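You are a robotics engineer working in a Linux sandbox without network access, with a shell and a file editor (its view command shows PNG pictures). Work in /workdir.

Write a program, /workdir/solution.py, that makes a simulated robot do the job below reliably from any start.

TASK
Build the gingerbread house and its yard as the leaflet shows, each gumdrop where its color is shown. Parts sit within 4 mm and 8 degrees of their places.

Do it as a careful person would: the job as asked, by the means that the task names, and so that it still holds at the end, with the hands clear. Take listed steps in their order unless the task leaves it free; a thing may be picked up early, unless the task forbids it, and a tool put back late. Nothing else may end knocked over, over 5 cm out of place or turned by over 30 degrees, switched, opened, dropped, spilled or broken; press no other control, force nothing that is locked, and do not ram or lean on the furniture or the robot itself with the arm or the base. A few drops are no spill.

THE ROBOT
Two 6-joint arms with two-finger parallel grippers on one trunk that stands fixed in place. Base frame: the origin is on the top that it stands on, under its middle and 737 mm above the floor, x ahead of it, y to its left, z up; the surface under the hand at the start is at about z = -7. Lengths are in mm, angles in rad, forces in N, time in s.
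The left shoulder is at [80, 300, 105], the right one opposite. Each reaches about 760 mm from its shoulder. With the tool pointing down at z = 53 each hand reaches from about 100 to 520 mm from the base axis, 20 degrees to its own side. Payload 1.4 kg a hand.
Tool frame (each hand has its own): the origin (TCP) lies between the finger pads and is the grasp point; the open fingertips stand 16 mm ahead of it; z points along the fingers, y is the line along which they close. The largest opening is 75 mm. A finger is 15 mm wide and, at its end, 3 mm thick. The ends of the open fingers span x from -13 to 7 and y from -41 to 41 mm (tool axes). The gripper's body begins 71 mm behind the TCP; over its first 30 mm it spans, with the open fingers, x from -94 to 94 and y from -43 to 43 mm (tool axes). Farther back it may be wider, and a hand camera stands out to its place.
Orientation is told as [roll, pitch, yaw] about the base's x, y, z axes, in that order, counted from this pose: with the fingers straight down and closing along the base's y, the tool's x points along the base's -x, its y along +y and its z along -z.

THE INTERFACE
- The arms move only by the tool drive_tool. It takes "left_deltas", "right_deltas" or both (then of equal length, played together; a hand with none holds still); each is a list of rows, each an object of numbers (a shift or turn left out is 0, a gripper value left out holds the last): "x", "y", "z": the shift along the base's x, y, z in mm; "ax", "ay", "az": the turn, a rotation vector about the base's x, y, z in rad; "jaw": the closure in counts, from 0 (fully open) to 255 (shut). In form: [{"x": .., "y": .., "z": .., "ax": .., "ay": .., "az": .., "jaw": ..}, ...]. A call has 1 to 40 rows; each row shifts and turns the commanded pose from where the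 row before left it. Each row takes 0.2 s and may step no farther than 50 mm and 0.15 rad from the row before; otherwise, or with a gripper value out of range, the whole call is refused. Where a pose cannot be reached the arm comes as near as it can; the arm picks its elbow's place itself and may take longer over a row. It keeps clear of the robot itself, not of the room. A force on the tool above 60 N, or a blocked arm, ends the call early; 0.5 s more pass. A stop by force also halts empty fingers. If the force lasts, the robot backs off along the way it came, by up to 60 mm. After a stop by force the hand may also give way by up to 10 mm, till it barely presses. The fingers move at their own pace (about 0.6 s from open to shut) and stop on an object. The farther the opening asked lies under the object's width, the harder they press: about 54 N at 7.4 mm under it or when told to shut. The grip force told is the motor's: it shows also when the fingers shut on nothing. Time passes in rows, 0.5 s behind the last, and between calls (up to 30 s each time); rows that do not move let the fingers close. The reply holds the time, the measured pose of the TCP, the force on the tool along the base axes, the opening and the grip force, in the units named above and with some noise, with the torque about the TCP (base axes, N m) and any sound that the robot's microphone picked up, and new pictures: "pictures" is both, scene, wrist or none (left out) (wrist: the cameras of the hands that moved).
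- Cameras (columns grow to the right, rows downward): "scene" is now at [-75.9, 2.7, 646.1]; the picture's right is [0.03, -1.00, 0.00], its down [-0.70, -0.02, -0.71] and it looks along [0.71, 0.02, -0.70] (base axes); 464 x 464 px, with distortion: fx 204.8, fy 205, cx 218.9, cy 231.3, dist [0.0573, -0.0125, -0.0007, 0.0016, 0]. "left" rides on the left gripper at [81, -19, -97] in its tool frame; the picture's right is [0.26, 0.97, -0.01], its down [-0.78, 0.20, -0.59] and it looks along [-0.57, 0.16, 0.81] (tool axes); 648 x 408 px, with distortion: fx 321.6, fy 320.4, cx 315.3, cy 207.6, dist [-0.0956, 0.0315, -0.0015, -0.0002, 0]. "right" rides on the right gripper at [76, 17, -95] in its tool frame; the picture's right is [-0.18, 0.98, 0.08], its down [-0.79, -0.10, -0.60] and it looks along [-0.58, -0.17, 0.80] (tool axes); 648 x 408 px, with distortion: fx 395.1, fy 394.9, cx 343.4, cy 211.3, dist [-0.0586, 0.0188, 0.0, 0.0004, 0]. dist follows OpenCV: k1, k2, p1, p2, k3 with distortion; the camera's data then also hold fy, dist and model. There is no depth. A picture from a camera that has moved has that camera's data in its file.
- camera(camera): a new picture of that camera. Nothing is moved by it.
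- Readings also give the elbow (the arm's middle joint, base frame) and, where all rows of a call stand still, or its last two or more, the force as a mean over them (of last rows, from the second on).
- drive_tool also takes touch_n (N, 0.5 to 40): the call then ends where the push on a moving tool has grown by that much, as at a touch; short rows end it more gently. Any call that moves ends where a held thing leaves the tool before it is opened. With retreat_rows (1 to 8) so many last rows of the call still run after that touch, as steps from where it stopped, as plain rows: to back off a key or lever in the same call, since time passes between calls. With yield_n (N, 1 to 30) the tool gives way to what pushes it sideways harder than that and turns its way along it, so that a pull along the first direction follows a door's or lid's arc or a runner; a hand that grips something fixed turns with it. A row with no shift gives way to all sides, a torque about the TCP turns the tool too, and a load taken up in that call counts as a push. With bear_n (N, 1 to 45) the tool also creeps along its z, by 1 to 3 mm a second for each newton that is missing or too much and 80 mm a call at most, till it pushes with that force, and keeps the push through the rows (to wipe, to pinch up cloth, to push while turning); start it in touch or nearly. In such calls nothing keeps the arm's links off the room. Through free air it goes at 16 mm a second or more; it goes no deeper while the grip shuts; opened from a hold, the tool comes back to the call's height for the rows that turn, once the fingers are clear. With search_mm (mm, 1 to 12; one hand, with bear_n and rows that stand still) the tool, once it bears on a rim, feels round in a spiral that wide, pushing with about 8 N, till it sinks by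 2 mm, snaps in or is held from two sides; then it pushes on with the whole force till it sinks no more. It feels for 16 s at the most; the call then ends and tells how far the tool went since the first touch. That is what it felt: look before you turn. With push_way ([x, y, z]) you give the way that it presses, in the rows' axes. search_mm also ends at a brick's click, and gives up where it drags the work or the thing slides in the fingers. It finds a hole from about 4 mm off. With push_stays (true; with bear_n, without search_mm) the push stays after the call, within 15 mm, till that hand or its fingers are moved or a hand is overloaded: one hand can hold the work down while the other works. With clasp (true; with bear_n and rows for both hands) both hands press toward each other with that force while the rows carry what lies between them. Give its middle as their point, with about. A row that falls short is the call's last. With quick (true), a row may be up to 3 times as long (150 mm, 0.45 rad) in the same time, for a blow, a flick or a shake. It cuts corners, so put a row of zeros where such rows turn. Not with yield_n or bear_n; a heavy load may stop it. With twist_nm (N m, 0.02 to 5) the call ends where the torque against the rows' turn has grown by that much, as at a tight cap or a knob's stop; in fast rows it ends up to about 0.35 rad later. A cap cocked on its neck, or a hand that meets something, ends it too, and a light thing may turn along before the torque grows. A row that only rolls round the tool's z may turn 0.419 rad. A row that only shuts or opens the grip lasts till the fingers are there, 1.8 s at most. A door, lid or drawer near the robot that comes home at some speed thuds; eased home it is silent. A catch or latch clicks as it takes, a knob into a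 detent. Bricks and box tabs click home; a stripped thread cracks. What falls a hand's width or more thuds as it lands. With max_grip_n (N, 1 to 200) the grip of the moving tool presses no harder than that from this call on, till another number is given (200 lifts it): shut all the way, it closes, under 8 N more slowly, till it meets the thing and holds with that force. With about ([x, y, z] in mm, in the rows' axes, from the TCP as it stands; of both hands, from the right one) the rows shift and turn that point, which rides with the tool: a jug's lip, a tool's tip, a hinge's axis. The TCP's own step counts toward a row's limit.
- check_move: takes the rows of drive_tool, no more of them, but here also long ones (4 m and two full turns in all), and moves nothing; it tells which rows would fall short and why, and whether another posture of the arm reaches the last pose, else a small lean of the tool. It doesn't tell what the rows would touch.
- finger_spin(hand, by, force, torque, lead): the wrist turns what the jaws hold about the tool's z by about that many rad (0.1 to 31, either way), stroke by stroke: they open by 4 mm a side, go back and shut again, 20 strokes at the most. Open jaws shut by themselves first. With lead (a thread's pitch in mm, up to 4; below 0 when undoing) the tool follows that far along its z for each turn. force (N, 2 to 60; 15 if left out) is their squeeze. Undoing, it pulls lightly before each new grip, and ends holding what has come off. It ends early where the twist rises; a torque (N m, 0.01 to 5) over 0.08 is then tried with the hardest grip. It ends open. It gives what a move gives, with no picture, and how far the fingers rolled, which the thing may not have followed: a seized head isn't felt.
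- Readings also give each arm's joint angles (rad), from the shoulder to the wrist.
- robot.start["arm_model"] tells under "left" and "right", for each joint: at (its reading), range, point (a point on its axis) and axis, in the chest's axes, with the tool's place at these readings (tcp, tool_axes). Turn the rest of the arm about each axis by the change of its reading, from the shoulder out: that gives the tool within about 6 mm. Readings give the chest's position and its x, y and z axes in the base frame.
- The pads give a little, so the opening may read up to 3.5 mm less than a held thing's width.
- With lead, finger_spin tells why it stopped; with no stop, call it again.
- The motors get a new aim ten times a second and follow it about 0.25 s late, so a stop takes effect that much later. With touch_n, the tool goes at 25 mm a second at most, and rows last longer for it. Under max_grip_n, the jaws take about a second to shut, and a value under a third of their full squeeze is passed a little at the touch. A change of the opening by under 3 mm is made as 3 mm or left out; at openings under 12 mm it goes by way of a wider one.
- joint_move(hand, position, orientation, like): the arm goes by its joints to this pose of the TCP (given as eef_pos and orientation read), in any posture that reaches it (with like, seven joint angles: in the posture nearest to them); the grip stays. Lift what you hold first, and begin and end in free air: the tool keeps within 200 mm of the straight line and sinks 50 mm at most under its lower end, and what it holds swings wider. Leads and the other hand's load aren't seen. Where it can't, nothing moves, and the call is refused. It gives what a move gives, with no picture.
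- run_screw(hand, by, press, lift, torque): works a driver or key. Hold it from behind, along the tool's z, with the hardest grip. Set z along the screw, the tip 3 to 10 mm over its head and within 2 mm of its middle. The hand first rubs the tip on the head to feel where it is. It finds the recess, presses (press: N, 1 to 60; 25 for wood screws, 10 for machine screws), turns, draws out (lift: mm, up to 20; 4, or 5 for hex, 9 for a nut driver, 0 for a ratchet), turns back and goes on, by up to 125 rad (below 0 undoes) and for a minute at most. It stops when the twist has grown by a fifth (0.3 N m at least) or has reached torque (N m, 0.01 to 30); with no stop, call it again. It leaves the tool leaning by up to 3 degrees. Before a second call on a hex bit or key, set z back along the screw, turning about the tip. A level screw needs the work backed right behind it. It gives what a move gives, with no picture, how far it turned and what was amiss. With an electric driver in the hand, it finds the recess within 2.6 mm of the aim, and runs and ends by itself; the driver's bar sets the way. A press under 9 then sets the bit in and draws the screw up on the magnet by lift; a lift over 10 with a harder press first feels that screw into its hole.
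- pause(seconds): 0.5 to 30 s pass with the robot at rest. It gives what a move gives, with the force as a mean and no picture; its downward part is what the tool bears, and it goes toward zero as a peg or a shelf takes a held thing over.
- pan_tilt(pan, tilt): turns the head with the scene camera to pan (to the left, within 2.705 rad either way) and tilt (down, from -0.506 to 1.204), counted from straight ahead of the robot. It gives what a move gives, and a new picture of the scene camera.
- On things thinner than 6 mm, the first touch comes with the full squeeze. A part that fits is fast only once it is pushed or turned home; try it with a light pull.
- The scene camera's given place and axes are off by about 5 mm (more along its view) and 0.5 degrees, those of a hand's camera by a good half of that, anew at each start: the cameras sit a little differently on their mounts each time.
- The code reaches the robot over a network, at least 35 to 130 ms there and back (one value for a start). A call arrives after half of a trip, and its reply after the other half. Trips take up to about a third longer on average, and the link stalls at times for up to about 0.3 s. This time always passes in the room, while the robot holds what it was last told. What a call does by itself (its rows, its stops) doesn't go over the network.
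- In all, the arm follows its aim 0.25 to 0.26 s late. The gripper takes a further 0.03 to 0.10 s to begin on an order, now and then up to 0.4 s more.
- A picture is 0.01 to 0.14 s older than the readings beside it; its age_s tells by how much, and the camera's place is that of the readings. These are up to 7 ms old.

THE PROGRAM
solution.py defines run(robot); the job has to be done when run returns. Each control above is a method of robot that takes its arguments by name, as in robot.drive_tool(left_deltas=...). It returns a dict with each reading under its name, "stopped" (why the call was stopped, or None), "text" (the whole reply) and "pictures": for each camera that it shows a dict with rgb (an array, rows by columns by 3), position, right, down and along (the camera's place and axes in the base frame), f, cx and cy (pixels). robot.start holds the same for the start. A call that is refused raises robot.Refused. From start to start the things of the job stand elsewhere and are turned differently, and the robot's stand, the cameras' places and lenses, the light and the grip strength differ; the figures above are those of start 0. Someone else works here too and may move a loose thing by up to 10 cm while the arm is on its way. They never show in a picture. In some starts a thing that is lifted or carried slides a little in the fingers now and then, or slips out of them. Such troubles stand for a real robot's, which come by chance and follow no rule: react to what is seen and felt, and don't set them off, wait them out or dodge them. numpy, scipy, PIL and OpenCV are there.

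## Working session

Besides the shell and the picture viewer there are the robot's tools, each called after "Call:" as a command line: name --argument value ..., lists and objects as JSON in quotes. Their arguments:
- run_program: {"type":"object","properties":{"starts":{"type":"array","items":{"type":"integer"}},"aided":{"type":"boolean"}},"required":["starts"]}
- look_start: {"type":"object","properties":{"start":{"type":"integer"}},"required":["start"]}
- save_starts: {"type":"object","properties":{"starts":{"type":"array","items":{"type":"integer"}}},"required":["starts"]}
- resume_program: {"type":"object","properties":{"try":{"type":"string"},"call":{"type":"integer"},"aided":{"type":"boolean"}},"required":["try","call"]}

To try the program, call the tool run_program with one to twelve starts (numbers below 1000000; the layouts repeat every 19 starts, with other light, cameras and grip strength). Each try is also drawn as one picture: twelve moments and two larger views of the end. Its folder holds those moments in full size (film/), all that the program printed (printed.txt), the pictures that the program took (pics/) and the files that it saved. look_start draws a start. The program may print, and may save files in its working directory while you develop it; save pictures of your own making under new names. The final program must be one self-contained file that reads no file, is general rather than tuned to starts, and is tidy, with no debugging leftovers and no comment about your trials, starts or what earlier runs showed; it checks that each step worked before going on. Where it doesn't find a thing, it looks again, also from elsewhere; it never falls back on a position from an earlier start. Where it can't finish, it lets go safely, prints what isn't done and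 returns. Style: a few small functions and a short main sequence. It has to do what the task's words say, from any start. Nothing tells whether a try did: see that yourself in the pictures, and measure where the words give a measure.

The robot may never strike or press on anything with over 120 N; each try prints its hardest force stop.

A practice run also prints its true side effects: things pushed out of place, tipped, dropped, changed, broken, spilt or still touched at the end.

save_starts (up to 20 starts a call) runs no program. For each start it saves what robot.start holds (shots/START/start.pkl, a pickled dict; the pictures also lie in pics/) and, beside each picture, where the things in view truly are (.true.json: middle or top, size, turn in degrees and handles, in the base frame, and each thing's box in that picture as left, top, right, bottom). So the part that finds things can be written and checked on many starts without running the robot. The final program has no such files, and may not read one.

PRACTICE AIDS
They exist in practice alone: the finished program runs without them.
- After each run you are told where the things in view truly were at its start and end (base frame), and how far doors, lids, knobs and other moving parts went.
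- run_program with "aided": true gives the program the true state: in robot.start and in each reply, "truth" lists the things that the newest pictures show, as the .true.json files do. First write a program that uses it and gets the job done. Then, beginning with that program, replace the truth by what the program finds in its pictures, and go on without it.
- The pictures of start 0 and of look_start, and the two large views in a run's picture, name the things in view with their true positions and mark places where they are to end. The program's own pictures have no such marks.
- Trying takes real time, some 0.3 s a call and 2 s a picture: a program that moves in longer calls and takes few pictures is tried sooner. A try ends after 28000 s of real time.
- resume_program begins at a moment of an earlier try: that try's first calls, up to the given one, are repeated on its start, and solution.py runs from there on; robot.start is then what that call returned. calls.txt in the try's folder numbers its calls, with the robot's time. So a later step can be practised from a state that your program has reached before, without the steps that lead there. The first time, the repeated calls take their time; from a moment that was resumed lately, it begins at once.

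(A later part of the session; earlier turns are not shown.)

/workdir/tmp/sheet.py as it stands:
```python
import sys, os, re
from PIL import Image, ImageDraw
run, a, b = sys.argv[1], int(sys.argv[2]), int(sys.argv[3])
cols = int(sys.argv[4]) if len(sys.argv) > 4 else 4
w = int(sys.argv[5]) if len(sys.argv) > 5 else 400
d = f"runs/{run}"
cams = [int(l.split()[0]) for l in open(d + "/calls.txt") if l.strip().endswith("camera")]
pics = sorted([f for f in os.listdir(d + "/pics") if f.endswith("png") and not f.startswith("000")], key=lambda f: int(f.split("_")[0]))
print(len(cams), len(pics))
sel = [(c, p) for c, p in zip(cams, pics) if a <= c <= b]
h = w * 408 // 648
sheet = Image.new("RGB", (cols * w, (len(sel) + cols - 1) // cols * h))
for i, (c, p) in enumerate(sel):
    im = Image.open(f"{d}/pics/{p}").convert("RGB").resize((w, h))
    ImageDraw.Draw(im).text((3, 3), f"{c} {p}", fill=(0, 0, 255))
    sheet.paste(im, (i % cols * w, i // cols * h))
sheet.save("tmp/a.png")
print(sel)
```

View /workdir/tmp/a.png

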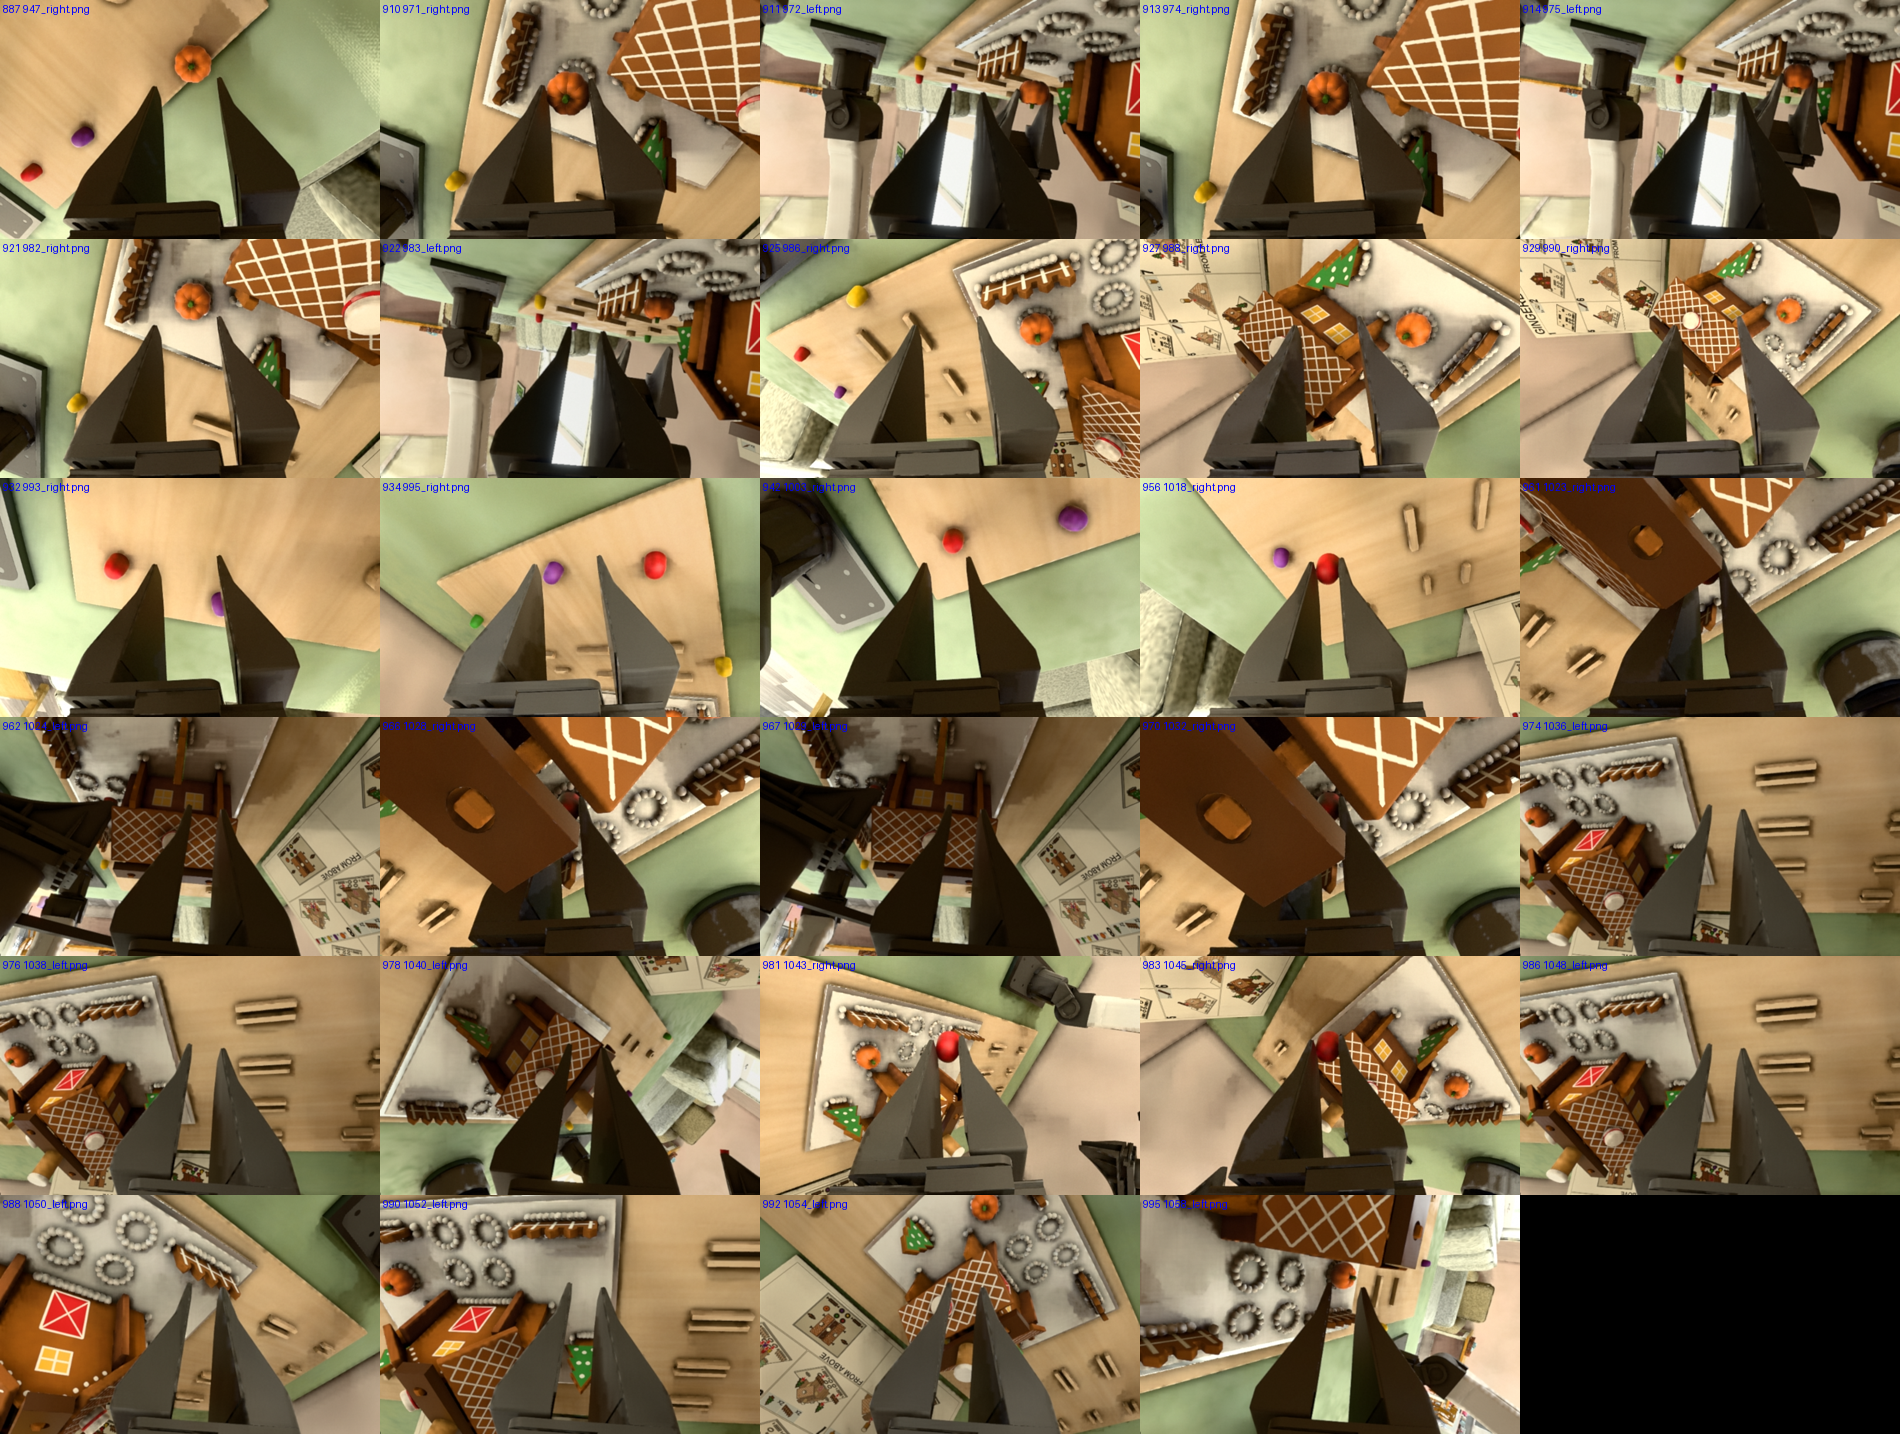

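```bash
cd /workdir && python3 tmp/sheet.py 063_start400 684 812 6 320 > /dev/null; sed -n 684,812p runs/063_start400/calls.txt | awk '{printf "%s%s ", $1, substr($4,1,1)}'; cat src/20_view.py | sed -n 1,102p
```

```text
684d 685d 686c 687d 688c 689d 690c 691d 692d 693d 694d 695d 696d 697d 698c 699d 700d 701c 702d 703c 704d 705c 706d 707d 708c 709d 710c 711d 712d 713c 714d 715d 716c 717d 718c 719d 720c 721d 722c 723d 724c 725d 726d 727d 728d 729d 730d 731d 732d 733c 734d 735d 736d 737c 738d 739c 740d 741c 742d 743d 744c 745d 746c 747d 748d 749c 750d 751c 752d 753c 754d 755d 756d 757d 758d 759d 760d 761d 762d 763c 764d 765d 766c 767d 768c 769d 770c 771d 772d 773c 774d 775c 776d 777d 778c 779d 780c 781d 782c 783d 784c 785d 786c 787d 788c 789d 790c 791d 792d 793d 794d 795d 796d 797c 798d 799d 800d 801d 802d 803d 804d 805d 806d 807d 808d 809d 810d 811d 812c # ---------------------------------------------------------------- pictures

# The usual tone of each colour, and how far it spreads.
PALETTE = {GINGER: ((0.61, 4.0, 4.35), (0.12, 0.32, 0.6)), WHITE: ((0.4, 2.9, 6.3), (2.3, 0.35, 0.55)),
           RED: ((0.1, 4.8, 4.35), (0.17, 0.45, 0.5)), YELLOW: ((1.36, 4.9, 4.5), (0.08, 0.38, 0.55)),
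           GREEN: ((2.2, 4.6, 3.85), (0.26, 0.5, 0.65)), PURPLE: ((-0.87, 4.15, 4.2), (0.25, 0.45, 0.65)),
           ORANGE: ((0.64, 5.05, 5.0), (0.11, 0.37, 0.75)), CHOCOLATE: ((0.64, 3.65, 4.0), (0.14, 0.28, 0.3)),
           WAFER: ((1.02, 4.5, 4.15), (0.07, 0.2, 0.6))}


def ramp(values, zero, one):
    return ((values - zero) / (one - zero)).clip(0, 1)


def tones_of(log):
    """Hue and the logarithms of chroma and brightness, from the logarithms of red, green and blue."""
    red, green, blue = np.moveaxis(np.exp(log), -1, 0)
    chroma = (red - green + 1j * (green - blue)) * np.complex64(np.exp(-1j))
    return np.stack([np.angle(chroma) + 1, np.log(abs(chroma) + 8), np.log(np.maximum.reduce([red, green, blue]))], -1)


def likeness(tones, usual, spread):
    return np.exp(5 - (tones - np.float32(usual)) ** 2 @ (0.5 / np.float32(spread) ** 2))


class View:
    """A picture, freed of its lens's distortion, with its camera's pose, which may be off by so many pixels of slack."""

    def __init__(self, picture):
        axes = Rotation.from_matrix(np.transpose([picture["right"], picture["down"], picture["along"]]))
        self.pose = self.reading = pose(picture["position"], axes.as_rotvec())
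        self.lens = np.array([[picture["f"], 0, picture["cx"]], [0, picture.get("fy", picture["f"]), picture["cy"]], Z])
        size, distortion = picture["rgb"].shape[1::-1], np.array(picture.get("dist", np.zeros(5)), float)
        source = cv2.initUndistortRectifyMap(self.lens, distortion, None, self.lens, size, cv2.CV_32FC2)[0]
        self.rgb = cv2.remap(picture["rgb"], source, None, cv2.INTER_CUBIC, borderMode=cv2.BORDER_REPLICATE)
        self.log = np.log(cv2.GaussianBlur(np.float32(self.rgb), (0, 0), 0.7) + 10)
        self.free = np.pad(np.float32(((source > 0) & (source < size)).all(2))[3:-3, 3:-3], 3)
        self.cast, self.backdrop, self.slack = np.zeros(3), None, 1.8

    @cached_property
    def colours(self):
        """For each colour of the kit, how well each pixel matches it, from 0 to 1."""
        tones, (wood, top) = tones_of(self.log - np.float32(self.cast)), self.backdrop
        bare = 1 + likeness(tones, wood, (0.04, 0.11, 0.2)) + likeness(tones, top, (0.4, 0.12, 0.4))
        tones[..., 0] -= 0.4 * (wood[0] - 1)
        found = {colour: 1 - bare / (bare + likeness(tones, *tone)) for colour, tone in PALETTE.items()}
        iced = cv2.morphologyEx(np.maximum(found[GINGER], found[GREEN]), cv2.MORPH_CLOSE, np.ones((7, 7)))
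        pale_spot = ramp(cv2.morphologyEx(self.log.min(2), cv2.MORPH_TOPHAT, np.ones((61, 61))), -0.75, 0.5)
        return {**found, GINGER: np.maximum(found[GINGER], 0.9 * iced * (1 - found[GREEN])),
                PIPING: np.maximum(iced, 0.5 * found[WHITE]),
                WHITE: np.sqrt(found[WHITE]) * pale_spot * (1 - 0.5 * cv2.blur(found[WHITE], (121, 121)))}

    @cached_property
    def over_table(self):
        rays = grid(*map(np.arange, self.free.shape), [1])[:, [1, 0, 2]] @ inv(self.lens).T @ self.pose[:3, :3].T
        met = self.eye + rays * ((self.eye[2] - TABLE_Z) / (-rays[:, 2:]).clip(1e-3))
        leaflet = (met[:, 0] > 205) & (abs(met[:, 1]) < 230)
        return np.float32((abs(met[:, :2]) < (300, 600)).all(1) & ~leaflet).reshape(self.free.shape)

    @property
    def eye(self):
        return self.pose[:3, 3]

    def pixels(self, points, frame=np.eye(4)):
        """Where points that are given in a frame (or in each of many) show."""
        matrix = (self.lens @ (inv(self.pose) @ frame)[..., :3, :]).astype(points.dtype)
        seen = matrix[..., :3] @ np.swapaxes(points, -1, -2) + matrix[..., 3:]
        return np.swapaxes(seen[..., :2, :] / np.maximum(seen[..., 2:, :], 1e-3), -1, -2)

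    def slopes(self, points, pivot):
        """How the points' pixels move with each of the six small motions of the pivot frame."""
        steps = np.diag([1e-2] * 3 + [1e-4] * 3)
        moved = self.pixels(points, pivot @ pose(steps[:, :3], steps[:, 3:]) @ inv(pivot))
        return np.moveaxis(moved - self.pixels(points), 0, -1) / steps.diagonal()

    def cover(self, corners):
        """Mark the picture as hidden behind a convex body."""
        corners = corners[(corners - self.eye) @ self.pose[:3, 2] > 8]
        if len(corners):
            outline = cv2.convexHull(np.int32(self.pixels(corners).round()))
            cv2.fillConvexPoly(self.free, outline, 0)
            cv2.polylines(self.free, [outline], True, 0, 7)

    def unexplained(self, things):
        """The mask of the pixels that look at the work area and show neither a hand nor one of the things."""
        mask = self.free * self.over_table
        for thing in things:
            depth = (thing.middle - self.eye) @ self.pose[:3, 2]
            columns, rows = np.int32(self.pixels(thing.shape.skin[:, :3], thing.pose).clip(0, np.subtract(mask.shape[::-1], 1))).T
            dots, size = np.zeros(mask.shape, np.uint8), int(2 * self.lens[0, 0] / max(depth, 60)) * 2 + 1
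            dots[rows, columns] = self.free[rows, columns]
            mask[cv2.dilate(dots, np.ones((size, size))) > 0] = 0
        return mask

    def shows(self, points, things=()):
        """Whether each point is in the picture, and hidden neither by a hand nor by one of the things."""
        shown = sample(self.free, self.pixels(points)) > 0.99
        for thing in things:
            shown[shown] = ~thing.hides(points[shown], self.eye)
        return shown
```

View /workdir/tmp/a.png

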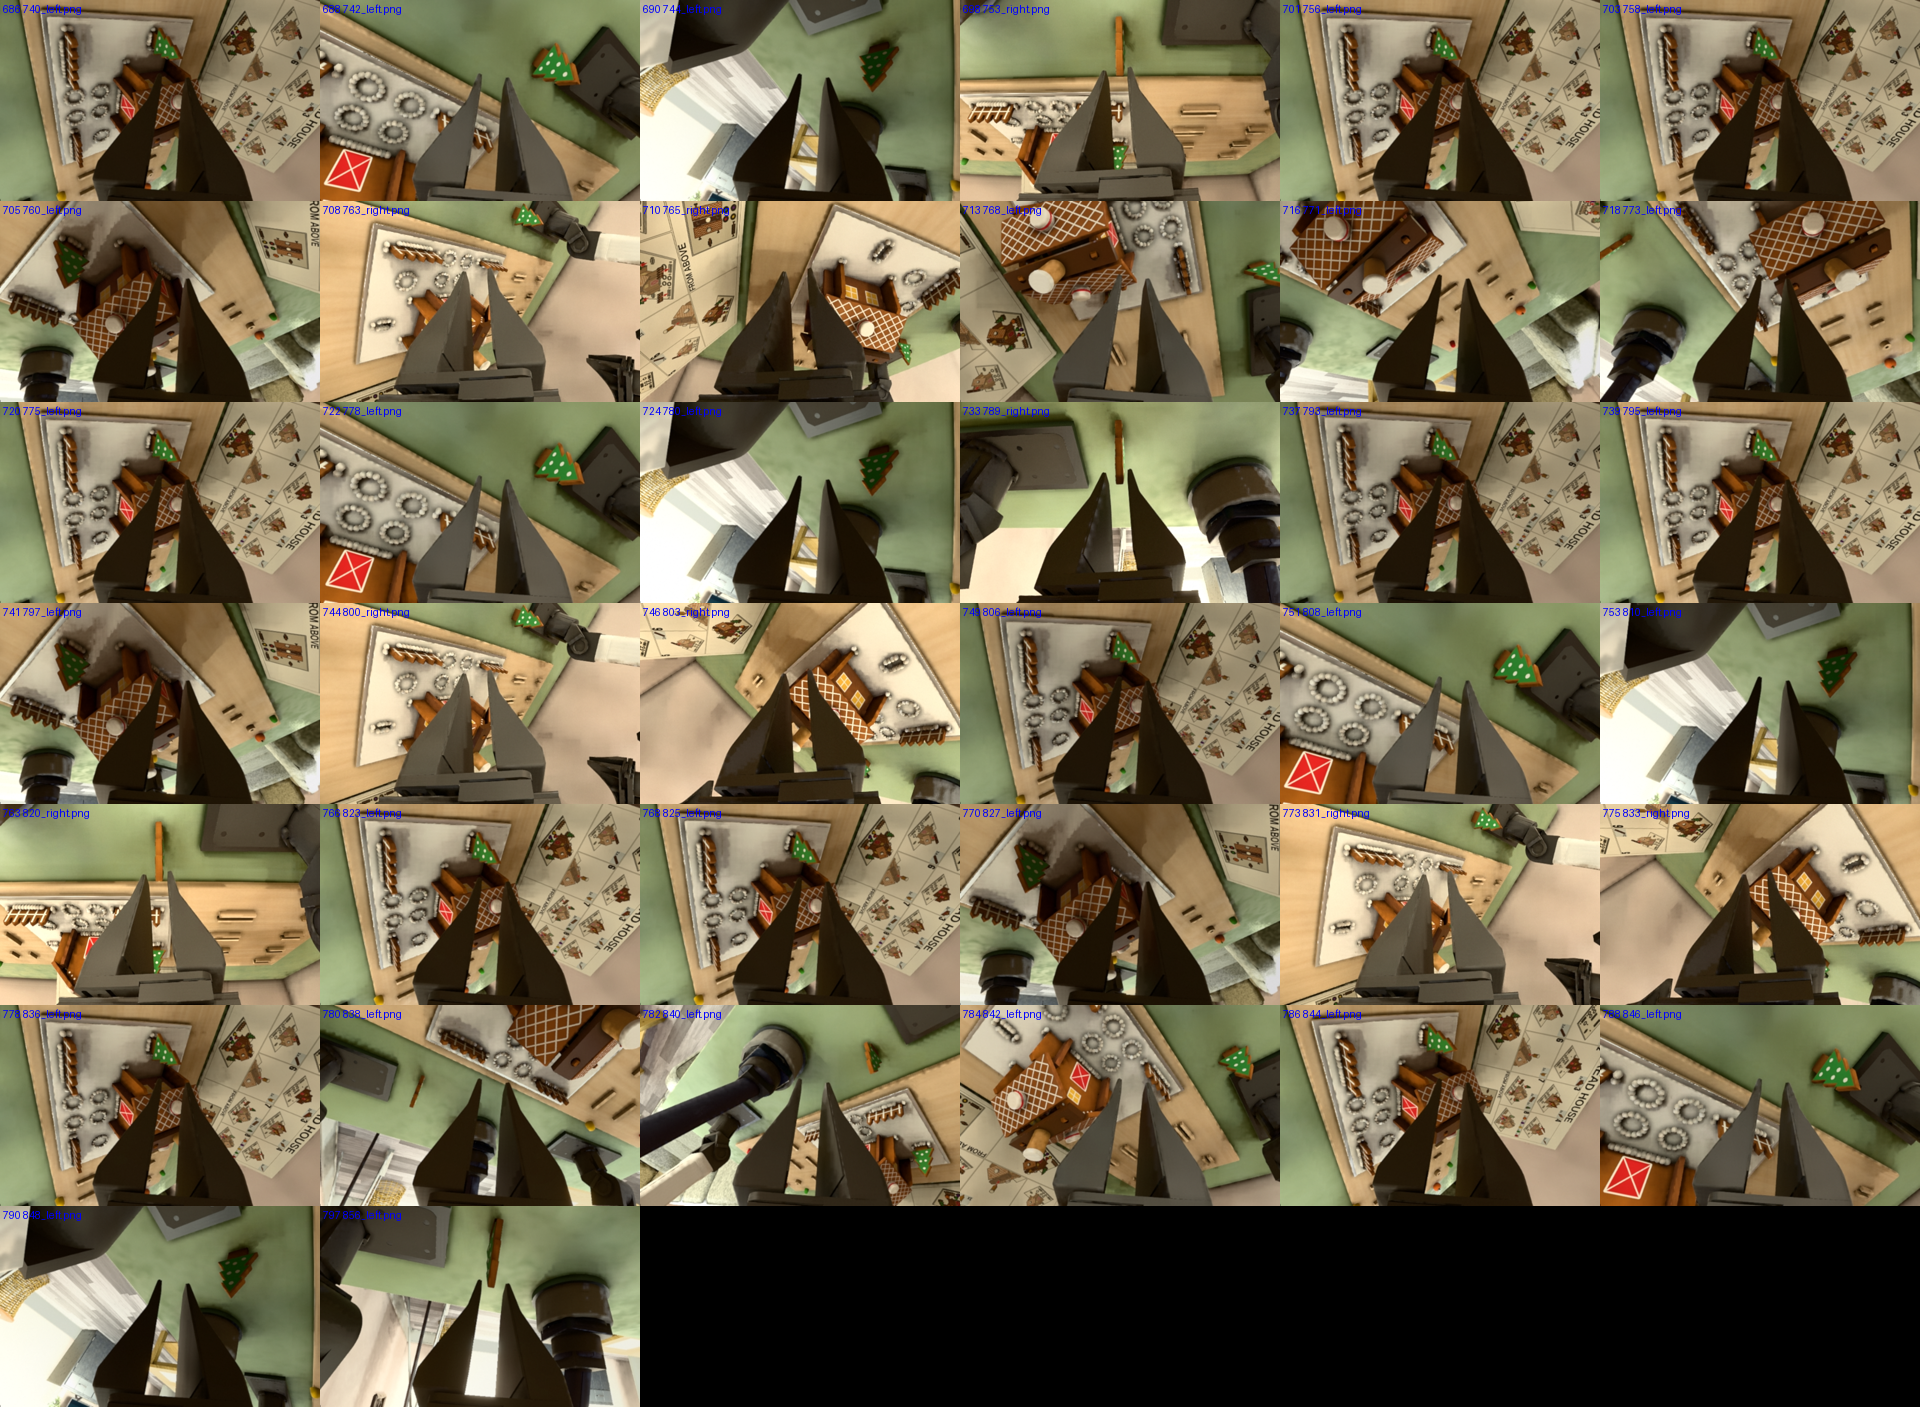

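```bash
cd /workdir && cat src/40_fit.py | sed -n 1,93p; sed -n 1,154p src/45_find.py; grep -n "def hides" -A12 src/15_shape.py
```

```text
# ---------------------------------------------------------------- fitting shapes to pictures

ACROSS = np.arange(-10, 10.1, 0.5)
GLARE = np.log(240 + 10)
# Ever finer searches for the beads: reach and stride in pixels.
BEAD_SEARCHES = ((60, 3), (16, 2), (5, 1))


def edge_evidence(view, points, tangents, outward=None, colours=None):
    """How much of an edge the picture has at each step along a contour's normals.

    Where the outward direction is known, an edge counts more if it has the right colour inside."""
    pixels = view.pixels(points)
    along = unit(view.pixels(points + 0.1 * tangents) - pixels)
    normals = along[:, ::-1] * (1, -1)
    if outward is not None:
        normals[((view.pixels(points + 0.1 * outward) - pixels) * normals).sum(1) < 0] *= -1
    lines = pixels[:, None] + ACROSS[:, None] * normals[:, None]
    change = np.gradient(sum(sample(view.log, lines + k * along[:, None]) for k in (-1, 0, 1)) / 3, 0.5, axis=1)
    rise = np.sqrt((change ** 2).mean(2))
    peak = (rise >= np.roll(rise, 1, 1)) & (rise >= np.roll(rise, -1, 1)) & (abs(ACROSS) < ACROSS[-1])
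    evidence = peak * (rise / (rise + 0.03)) ** 2
    for colour in set(colours[outward.any(1)]) if outward is not None else ():
        rows = outward.any(1) & (colours == colour)
        inside = sample(view.colours[colour], lines[rows] - 2 * normals[rows, None])
        evidence[rows] *= change[rows].sum(2) < 0 if colour in (PIPING, WHITE) else 0.4 + 0.6 * inside
    return view, points, normals, (2 * evidence + np.roll(evidence, 1, 1) + np.roll(evidence, -1, 1)) / 4


def align(edges, pivot, sigma, spreads, slacks=(1e-3,), before=None):
    """The small motion that lays contours on the pictures' edges; with an earlier one, it is about +- sigma.

    Besides, each picture may lie off by about so many pixels of slack."""
    slopes = np.vstack([np.einsum("nai,na->ni", view.slopes(points, pivot), normals) for view, points, normals, _ in edges])
    slopes, sigma = np.c_[slopes, block_diag(*[edge[2] for edge in edges])], np.r_[sigma, np.repeat(slacks, 2)]
    evidence, moved = np.vstack([edge[3] for edge in edges]), before.moved if before else 0 * sigma
    done = moved * (np.arange(len(sigma)) < 6)
    for spread in np.repeat(spreads, 4):
        pull = evidence * np.exp(-0.5 * ((ACROSS - (slopes @ (moved - done))[:, None]) / spread) ** 2) / spread + 1e-12
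        moved, information = solve(slopes, pull @ ACROSS / pull.sum(1) + slopes @ done, pull.sum(1) / 15, sigma)
    return SimpleNamespace(motion=pivot @ pose(*np.split(moved[:6] - done[:6], 2)) @ inv(pivot), moved=moved,
                           information=information[:6, :6], quality=pull.sum() / (len(pull) + 10))


def match_beads(view, things, reach, stride):
    """For each group of beads in sight: its middle, its weight and its agreement at shifts in the picture."""
    grey = cv2.GaussianBlur(view.log.mean(2), (0, 0), 0.7 * stride)
    shifts = grid(*[np.arange(-reach, reach + 1, stride)] * 2)
    found = []
    for points, brightness in bead_patches(view.eye):
        shown = view.shows(points, things)
        if shown.sum() >= 120:
            seen = sample(grey, view.pixels(points[shown])[:, None] + shifts)
            seen -= seen.mean(0)
            agreement = unit(brightness[shown] - brightness[shown].mean()) @ seen
            agreement /= np.sqrt((seen ** 2).sum(0) + len(seen) * 0.03 ** 2)
            found.append((points[shown].mean(0), min(1, shown.sum() / 400), agreement))
    return (shifts, *map(np.array, zip(*found))) if found else None


def shift_camera(view, middles, shifts, weights, sigma, pivot):
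    """Move the view's camera so that most of the middles show shifted as told."""
    slopes, trust = view.slopes(middles, pivot), weights
    for _ in range(6):
        step = solve(slopes.reshape(-1, 6), shifts.ravel(), 2 * trust.repeat(2), sigma)[0]
        trust = weights / (1 + ((slopes @ step - shifts) ** 2).sum(1) / 4)
    view.pose = pivot @ inv(pivot @ pose(step[:3], step[3:])) @ view.pose


def cake_outline(view, things):
    """Points and tangents of the cake board's contours, where they are neither hidden nor blown out to white."""
    points, tangents = cake_contour(view.eye)
    shown = view.shows(points, things) & (sample(view.log, view.pixels(points)).min(1) < GLARE)
    return points[shown], tangents[shown]


def locate_camera(view, things, searches, sigma, pivot):
    """Correct the view's pose by the beads that it shows, by about +- sigma in the pivot's frame."""
    for reach, stride in searches:
        matches = match_beads(view, things, reach, stride)
        if matches:
            shifts, middles, weights, agreement = matches
            if reach > 30:
                side = 2 * reach // stride + 1
                near = [cv2.dilate(row.reshape(side, side), np.ones((3, 3))).ravel() for row in agreement]
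                agreement[:] = weights @ (near + 0.3 * agreement) / weights.sum()
            shift_camera(view, middles, shifts[agreement.argmax(1)], weights * agreement.max(1).clip(0) ** 2, sigma, pivot)
    for spreads in ((2, 1.4, 1), (1, 0.8)):
        fit = align([edge_evidence(view, *cake_outline(view, things))], pivot, sigma, spreads)
        view.pose = inv(fit.motion) @ view.pose
    return fit


# ---------------------------------------------------------------- finding parts

# How far a fit may shift and turn a part that rests on a top, lies anyhow, or has just been let go.
RESTING, LOOSE, SETTLED = (5, 5, 2, 0.006, 0.006, 0.15), (5, 5, 5, 0.15, 0.15, 0.15), (2, 2, 2, 0.05, 0.05, 0.05)
SPREADS = ((5, 3, 2), (2, 1.4), (1, 0.8))


def ground(points):
    """The height of the top that lies under each point."""
    heights = np.full(points.shape[:-1], TABLE_Z)
    for low, high in FIXTURES[1:3]:
        heights[((points > low) & (points < high))[..., :2].all(-1)] = high[2]
    return heights


def outline(view, thing, others):
    """Points, tangents, outward vectors and colours of those edges of a thing that show in a view."""
    points, tangents, outward, colours = thing.shape.contour(carry(inv(thing.pose), view.eye)[0])
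    points, turn = carry(thing.pose, points), thing.pose[:3, :3].T
    shown = view.shows(points, [thing, *others])
    return points[shown], tangents[shown] @ turn, outward[shown] @ turn, colours[shown]


def cake_shift(view, things, starts):
    """How the cake board and what stands on it have slid: the best of the fits that begin at these shifts."""
    def slid(shift):
        for spreads in SPREADS:
            edges = edge_evidence(view, carry(shift, points), tangents @ shift[:3, :3].T)
            fit = align([edges], np.eye(4), (8, 8, 0.5, 0.002, 0.002, 0.06), spreads)
            shift = fit.motion @ shift
        return fit.quality, twist(shift) * (1, 1, 0, 0, 0, 1)

    lines = [np.hstack(cake_outline(view, things))]
    lines += [np.hstack(outline(view, thing, things)[:2])[::3] for thing in things if ground(thing.middle) == 0]
    points, tangents = np.hsplit(np.vstack(lines), 2)
    return max(map(slid, starts), key=lambda found: found[0])


def fit_edges(shape, frame, views, others, sigma, pivot):
    """The thing of this shape, near this pose, whose edges lie best on the pictures."""
    thing = Thing(shape, frame)
    for spreads in SPREADS:
        edges = [edge_evidence(view, *outline(view, thing, others)) for view in views]
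        thing.fit = align(edges, pivot, sigma, spreads, [view.slack for view in views], thing.fit)
        thing.pose = thing.fit.motion @ thing.pose
    return thing


class Search:
    """A search for one shape by its colours, in those parts of the views that other things don't explain."""

    def __init__(self, shape, views, others):
        self.shape, self.views, self.others = shape, views, others
        colours, self.layers = np.unique(shape.skin[:, 7], return_inverse=True)
        masks = [view.unexplained(others) for view in views]
        self.clues = [np.vstack([(view.colours[colour] - 0.501) * mask for colour in colours])
                      for view, mask in zip(views, masks)]

    def clues_at(self, index, pixels, layers):
        height = len(self.views[index].free)
        return sample(self.clues[index], np.stack([pixels[..., 0], pixels[..., 1].clip(0, height - 1) + height * layers], -1))

    def rate(self, frames, count):
        """For each pose: the area that speaks for it less the area against it, and the area that is seen."""
        skin, areas = np.float32(self.shape.skin[:count]), np.zeros((2, len(frames)))
        middles = carry(frames, self.shape.middle)[:, 0]
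        for index, view in enumerate(self.views):
            ways = unit(view.eye - middles)
            near = (ways @ view.pose[:3, 2] < -0.55) & (norm(view.eye - middles, axis=1) < 520)
            weights = (np.einsum("ni,nij->nj", ways[near], frames[near, :3, :3]) @ skin[:, 3:6].T).clip(0) * skin[:, 6]
            clues = self.clues_at(index, view.pixels(skin[:, :3], frames[near]), self.layers[:count])
            areas[:, near] += (weights * clues).sum(1), (weights * (clues != 0)).sum(1)
        return areas * len(self.shape.skin) / len(skin)

    def guesses(self, low, high, loose, count=5000):
        """Poses that put the shape where its colours show within or under a box."""
        low = np.append(low[:2], TABLE_Z)
        spots = RANDOM.uniform(low, high, (int(np.prod(np.subtract(high, low)) / 250) + 2000, 3)).astype(np.float32)
        heights = spots[:, 2] - ground(spots)
        borne = heights < self.shape.high[2] + 10
        if loose:
            length = min(max(self.shape.high - self.shape.low), 50)
            borne |= np.minimum(heights, clearance(self.others, spots[:, None], 0, 60)) < length
        spots = spots[borne & (heights > 0)]
        anchors = RANDOM.choice(len(self.layers), len(spots), p=self.shape.skin[:, 6] / self.shape.skin[:, 6].sum())
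        votes = sum(self.clues_at(i, view.pixels(spots), self.layers[anchors]) for i, view in enumerate(self.views))
        votes = np.float64(votes).clip(1e-4, 2) ** 2
        chosen = RANDOM.choice(len(spots), count, p=votes / votes.sum())
        frames = turned(Z, RANDOM.uniform(0, 2 * np.pi, count)) @ RANDOM.choice(self.shape.stances, count)
        frames = pose(turn=RANDOM.normal(0, 1, (count, 3)) * RANDOM.choice((0.2, 1.5), (count, 1)) * loose) @ frames
        shifts = spots[chosen] - carry(frames, self.shape.skin[anchors[chosen], None, :3])[:, 0]
        if not loose:
            shifts[:, 2] = ground(shifts) + RANDOM.choice((0, 8.5), count)
        return pose(shifts) @ frames

    def climb(self, frames, loose, sizes, points):
        """The poses, bettered by ever smaller random steps about the shape's middle."""
        centre, rows = pose(self.shape.middle), np.arange(len(frames))
        for size in np.geomspace(*sizes):
            steps = RANDOM.normal(0, size, (len(frames), 16, 6)) * (RANDOM.random((len(frames), 16, 6)) < 0.6)
            steps *= (1, 1, 0.4, loose, loose, 1)
            steps[..., 3:] /= norm(self.shape.high - self.shape.middle)
            steps[:, 0] = 0
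            tried = stepped(frames[:, None] @ centre, steps) @ inv(centre)
            frames = tried[rows, self.rate(tried.reshape(-1, 4, 4), points)[0].reshape(len(rows), -1).argmax(1)]
        return frames

    def best(self, frames, count, points):
        """So many of the best poses that differ clearly from each other."""
        balance, seen = self.rate(frames, points)
        frames, chosen = frames[np.argsort(-balance / np.sqrt(seen + 1))], []
        marks = np.c_[carry(frames, self.shape.middle)[:, 0] / norm(self.shape.high - self.shape.middle), frames[:, :3, 2]]
        while len(frames) and len(chosen) < count:
            chosen.append(frames[0])
            apart = norm(marks - marks[0], axis=1) > 0.3
            frames, marks = frames[apart], marks[apart]
        return np.array(chosen)

    def rests(self, frame):
        """Whether the shape, at this pose, neither floats nor is sunk in the ground."""
        skin = carry(frame, self.shape.skin[:400, :3])
        return -6 < min((skin[:, 2] - ground(skin)).min(), clearance(self.others, skin, 0) + 8) < 13

    def judge(self, frame, sigma, pads=None):
        """The thing that is fitted from this pose on, with measures of how well it fits; it may hang between pads."""
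        middle = carry(frame, self.shape.middle)
        views = sorted(self.views, key=lambda view: norm(view.eye - middle)
                       / (0.1 + view.shows(carry(frame, self.shape.skin[:40, :3]), self.others).mean()))
        thing = fit_edges(self.shape, frame, views[:4], self.others, sigma, pose(middle[0]) if pads is None else pads)
        (balance,), (seen,) = self.rate(thing.pose[None], 600)
        quality = thing.fit.quality - (pads is None and not self.rests(thing.pose))
        thing.match = balance / (0.5 * seen + 0.03 * self.shape.skin[:, 6].sum())
        thing.merit = quality + 0.4 * thing.match
        thing.sure = quality + 0.2 * thing.match > 0.42 and thing.match > 0.05
        thing.likely = quality + 0.25 * thing.match > 0.33
        thing.recognised = thing.likely and (thing.match > 0.05 or quality > 0.45)
        return thing

    def polish(self, thing):
        """The best among a fit and those that begin farther along the thing's length."""
        along = np.eye(3)[(self.shape.high - self.shape.low).argmax()]
        fits = [self.judge(thing.pose @ pose(shift * along), RESTING) for shift in (-13, -6, 6, 13)]
        best = max(fits, key=lambda each: each.merit)
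        return best if best.merit > thing.merit + 0.01 and norm(best.middle - thing.middle) > 2 else thing

    def within(self, low, high, loose=False):
        """The thing that fits best within a box: in one of its stances or, if loose, in any pose."""
        points = int(1.5 * len(self.shape.skin) ** 0.5)
        frames = self.climb(self.best(self.guesses(low, high, loose), 30, points // 2), loose, (9, 3, 7), points)
        frames = self.climb(self.best(frames, 6, 4 * points), loose, (5, 0.7, 12), 4 * points)
        fits = [self.judge(frame, LOOSE if loose else RESTING) for frame in self.best(frames, 4, 400)]
        return max(fits, key=lambda thing: thing.merit)


127:    def hides(self, points, eye):
128-        """Whether the shape lies between each point and the eye."""
129-        ways = unit(eye - points) + 1e-9
130-        crossings = (np.array([self.low, self.high])[:, None] - points) / ways
131-        enter = crossings.min(0).max(1).clip(0.5)
132-        leave = np.minimum(crossings.max(0).min(1), norm(eye - points, axis=1))
133-        hit = enter < leave
134-        if hit.any():
135-            depths = np.linspace(enter[hit], leave[hit], 18)[1:-1, :, None]
136-            hit[hit] = self.distance(points[hit] + depths * ways[hit]).min(0) < -0.3
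137-        return hit
138-
139-    def contour(self, eye):
--
161:    def hides(self, points, eye):
162-        return self.shape.hides(carry(inv(self.pose), points), carry(inv(self.pose), eye))
163-
164-
165-def clearance(things, centres, radii, enough=25.0):
166-    """The least gap between each set of balls and the things, told up to a gap that is enough."""
167-    sets = centres.reshape((-1,) + centres.shape[-2:])
168-    radii, gaps = np.broadcast_to(radii, sets.shape[1]), np.full(len(sets), float(enough))
169-    middles = sets.mean(0)
170-    reaches = norm(sets - middles, axis=2).max(0) + radii + enough
171-    for thing in things:
172-        balls = np.flatnonzero(thing.shape.beyond(carry(inv(thing.pose), middles)) < reaches)
173-        local = carry(inv(thing.pose), sets[:, balls].reshape(-1, 3)).reshape(len(sets), -1, 3)
```

```bash
cd /workdir && sed -n 57,195p src/70_plan.py; grep check_move runs/063_start401/calls.txt | awk '{printf "%s ", $1}'; echo; grep check_move runs/063_start404/calls.txt | awk '{printf "%s ", $1}'; echo; grep check_move runs/063_start405/calls.txt | awk '{printf "%s ", $1}'
```

```text
class Site:
    """What it costs one arm to take hold of a part, or to let go of it, at one pose, with fingers so much askew."""

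    def __init__(self, bench, arm, part, frame, askew):
        other = bench.other(arm)
        self.arm, self.holds, self.things = arm, HOLDS[part.shape], bench.scenery(part) + [other.as_thing(other.parked)]
        self.frames, lifts = frame @ self.holds.symmetries, pose(np.outer(np.arange(25, 121, 5), Z))
        self.lift = lifts[clearance(self.things, carry(lifts @ frame, part.shape.skin[:300, :3]), 0, 10).argmax()]
        base = carry(frame, part.shape.edges[:, :3])[:, 2].min()
        if base < ground(frame[:3, 3]) + 6:
            self.things.append(Thing(Block((-25, -25, -20), (25, 25, 0)), pose((*frame[:2, 3], base))))
        self.things.append(Thing(part.shape, frame))
        self.tools = self.holds.tools @ turned(X, askew)
        tools = self.frames @ self.tools[:, None]
        self.costs, downward = np.full(tools.shape[:2], np.inf), tools[..., 2, 2] < -0.25
        joints, margins = arm.reach(self.passages(tools[downward]))
        self.costs[downward] = (barred(margins[:, :-1].min(1) < 0.025) + 0.03 / margins.min(1).clip(0.025)
                                + 1 + tools[downward][:, 2, 2] + arm.reluctance(joints[:, 1]) + 40 * abs(askew))
        self.checked = np.isinf(self.costs)

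    def passages(self, tools):
        """The poses that the hand passes on its way in and out."""
        lifted = [sized(self.lift, share) @ tools for share in (0.4, 1)]
        return np.stack([tools @ back for back in BACKED_OFF[:3]] + lifted + [tools @ BACKED_OFF[-1]], 1)

    def full_costs(self, rows):
        """The least cost of each of these holds, with what it adds that things stand near or in the camera's way."""
        which, turns = np.nonzero(~self.checked[rows])
        if len(which):
            joints = self.arm.joints_for(self.passages(self.frames[turns] @ self.tools[rows[which]]))
            openings = np.c_[self.holds.openings, self.holds.widths + 1][rows[which]].repeat((joints.shape[1], 1), 1)
            centres, radii = self.arm.balls(np.hstack([joints, joints[:, :1]]), openings)
            gaps = np.minimum(clearance(self.things[:-1], centres[..., 3:, :], 1.25 * radii[3:], 8).min(1),
                              clearance(self.things[-1:], centres[:, :3], radii, 8).min(1) * 2)
            gaps = np.minimum(gaps, self.arm.gap_to_robot(joints, openings[:, :1]).min(1) / 3 - 1)
            self.costs[rows[which], turns] += barred(gaps < -1) + np.interp(gaps, (-1, 0.5, 1.5, 3, 8), (7, 1.5, 0.65, 0.25, 0))
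            eyes = (self.arm.frames(joints[:, 1])[:, 6] @ self.arm.mount)[:, :3, 3]
            sight = np.linspace(self.things[-1].middle + 10 * Z, eyes, 12, axis=1)[:, 1:]
            self.costs[rows[which], turns] += ramp(clearance(self.things[:-1], sight, 0, 10), 9, 3)
            self.checked[rows] = True
        return self.costs[rows].min(1)


def plan_leg(start, end):
    """The best hold for taking a part from one site to another; its cost is infinite if there is none."""
    holds = start.holds
    rough = start.costs.min(1) + end.costs.min(1)
    best, cost = cheapest(holds.costs + rough, lambda rows: start.full_costs(rows) + end.full_costs(rows) - rough[rows])
    if best is None:
        return SimpleNamespace(cost=cost)
    turn = holds.symmetries[start.costs[best].argmin()]
    return SimpleNamespace(arm=start.arm, hold=turn @ start.tools[best], grip=inv(turn @ end.tools[best]),
                           width=holds.widths[best], opening=holds.openings[best], lifts=(start.lift, end.lift),
                           end=end.frames[end.costs[best].argmin()] @ inv(turn), cost=cost)


def stages(bench, part, count=600):
    """Poses in which the part can stand on a free, level spot beside the cake board; the freest come first."""
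    spots = RANDOM.uniform((-200, -400, 0), (180, 400, 0), (count, 3))
    frames = pose(spots + np.outer(ground(spots), Z)) @ turned(Z, RANDOM.uniform(0, 2 * np.pi, count))
    under = ground(carry(frames, grid(*zip(part.shape.low - 12, part.shape.high + 12))))
    gaps = clearance(bench.scenery(part)[2:], carry(frames, part.shape.skin[:150, :3]), 0, 40)
    usable = (np.ptp(under, axis=1) == 0) & (gaps > 12)
    return frames[usable][np.argsort((abs(spots[:, 1]) / 12 - under[:, 0] / 2 - gaps + RANDOM.uniform(0, 30, count))[usable])]


def grounded(shape, frame):
    """The pose, shifted so that the shape rests on the origin."""
    return pose(-carry(frame, shape.middle)[0] * (X + Y) - carry(frame, shape.edges[:, :3]).min(0) * Z) @ frame


def righting(part):
    """The least turn, as a rotation vector, that brings a part to stand or to lie flat."""
    ups = (part.pose @ HOLDS[part.shape].symmetries @ inv(part.shape.stances[:2, None]))[..., :3, 2].reshape(-1, 3)
    up = ups[ups[:, 2].argmax()]
    return unit(np.cross(up, Z)) * np.arccos(up[2].clip(-1, 1))


def sites(bench, part, frame, askew=0.0):
    return [Site(bench, arm, part, frame, askew) for arm in bench.arms]


def best_leg(starts, ends):
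    return min(map(plan_leg, starts, itertools.cycle(ends)), key=lambda leg: leg.cost)


def nearest_stance(part):
    """The stance that a part is nearest to, and whether it lies in that."""
    stance = min(part.shape.stances[:2], key=lambda each: abs(each[2, 2] - part.pose[2, 2]))
    return stance, stance[2, 2] < 0.5


def detours(part, spots):
    """Ways by a spot: how the part is set down, how it then rests, where it goes next (if not to its goal), and a cost.

    A gumdrop that lies is set down leaning, so that it tips onto its base. A tree is stood up before it goes to its goal."""
    stance, lies = nearest_stance(part)
    lean = pose(4 * Z, 0.5 * Y) if lies and part.shape in GUMDROPS.values() else np.eye(4)
    if part.shape is not CHIMNEY:
        yield from ((stage @ lean, stage, None, 0) for stage in spots[:30])
    if lies:
        stood_up = part.shape in (TREE, *GUMDROPS.values())
        yield from ((stage @ stance, stage @ stance, stage @ lean if stood_up else None, 3) for stage in spots[:20])


def best_way(bench, part, starts, ends, spots):
    """The first leg of the best way, which is the direct one or a detour."""
    best = best_leg(starts, ends)
    least = best.cost - 1
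    for tried, (down, rest, onward, extra) in enumerate(detours(part, spots)):
        if least < 1.5 + 0.25 * tried:
            break
        middles = sites(bench, part, rest)
        later = best_leg(middles, ends if onward is None else sites(bench, part, onward)).cost + extra
        if later < least:
            first = best_leg(starts, middles if np.allclose(down, rest) else sites(bench, part, down))
            if first.cost + later < least:
                best, least = first, first.cost + later
    return best


def plan_move(bench, part, goal):
    """The next leg of a part's way: to its goal or, where that is awkward, to a spot where it can be taken anew.

    A plate that stands too far away for a square grip is taken a little askew. Where no whole way is found,
    a part is set down nearer to a stance, and the way goes on from how it then rests."""
    starts, ends, spots = sites(bench, part, part.pose), sites(bench, part, goal), stages(bench, part)
    if best_leg(starts, ends).cost > 4 and not nearest_stance(part)[1] and len(HOLDS[part.shape].symmetries) == 2:
        starts += [site for askew in (0.06, -0.06, 0.12, -0.12) for site in sites(bench, part, part.pose, askew)]
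    best = best_way(bench, part, starts, ends, spots)
    for share, stage in zip(np.linspace(1, 0, 60), itertools.cycle(spots)):
        if np.isinf(best.cost):
            turn = pose(turn=RANDOM.normal(share * righting(part), 0.15))
            best = best_leg(starts, sites(bench, part, stage @ grounded(part.shape, turn @ part.pose)))
    if np.isinf(best.cost):
        raise Trouble(f"no hand can take the {part.shape.name} to its place")
    return best


108 157 201 264 335 385 429 491 605 667 769 811 855 900 947 1002 1062 1116 1177 
144 190 247 312 370 416 715 759 830 873 917 974 1026 1095 1167 1235 1293 1356 
137 178 226 287 347 393 444 483 530 570 615 658 698 745 806 856 923 984 1043 1106 1170 1234 1323 1381 
```

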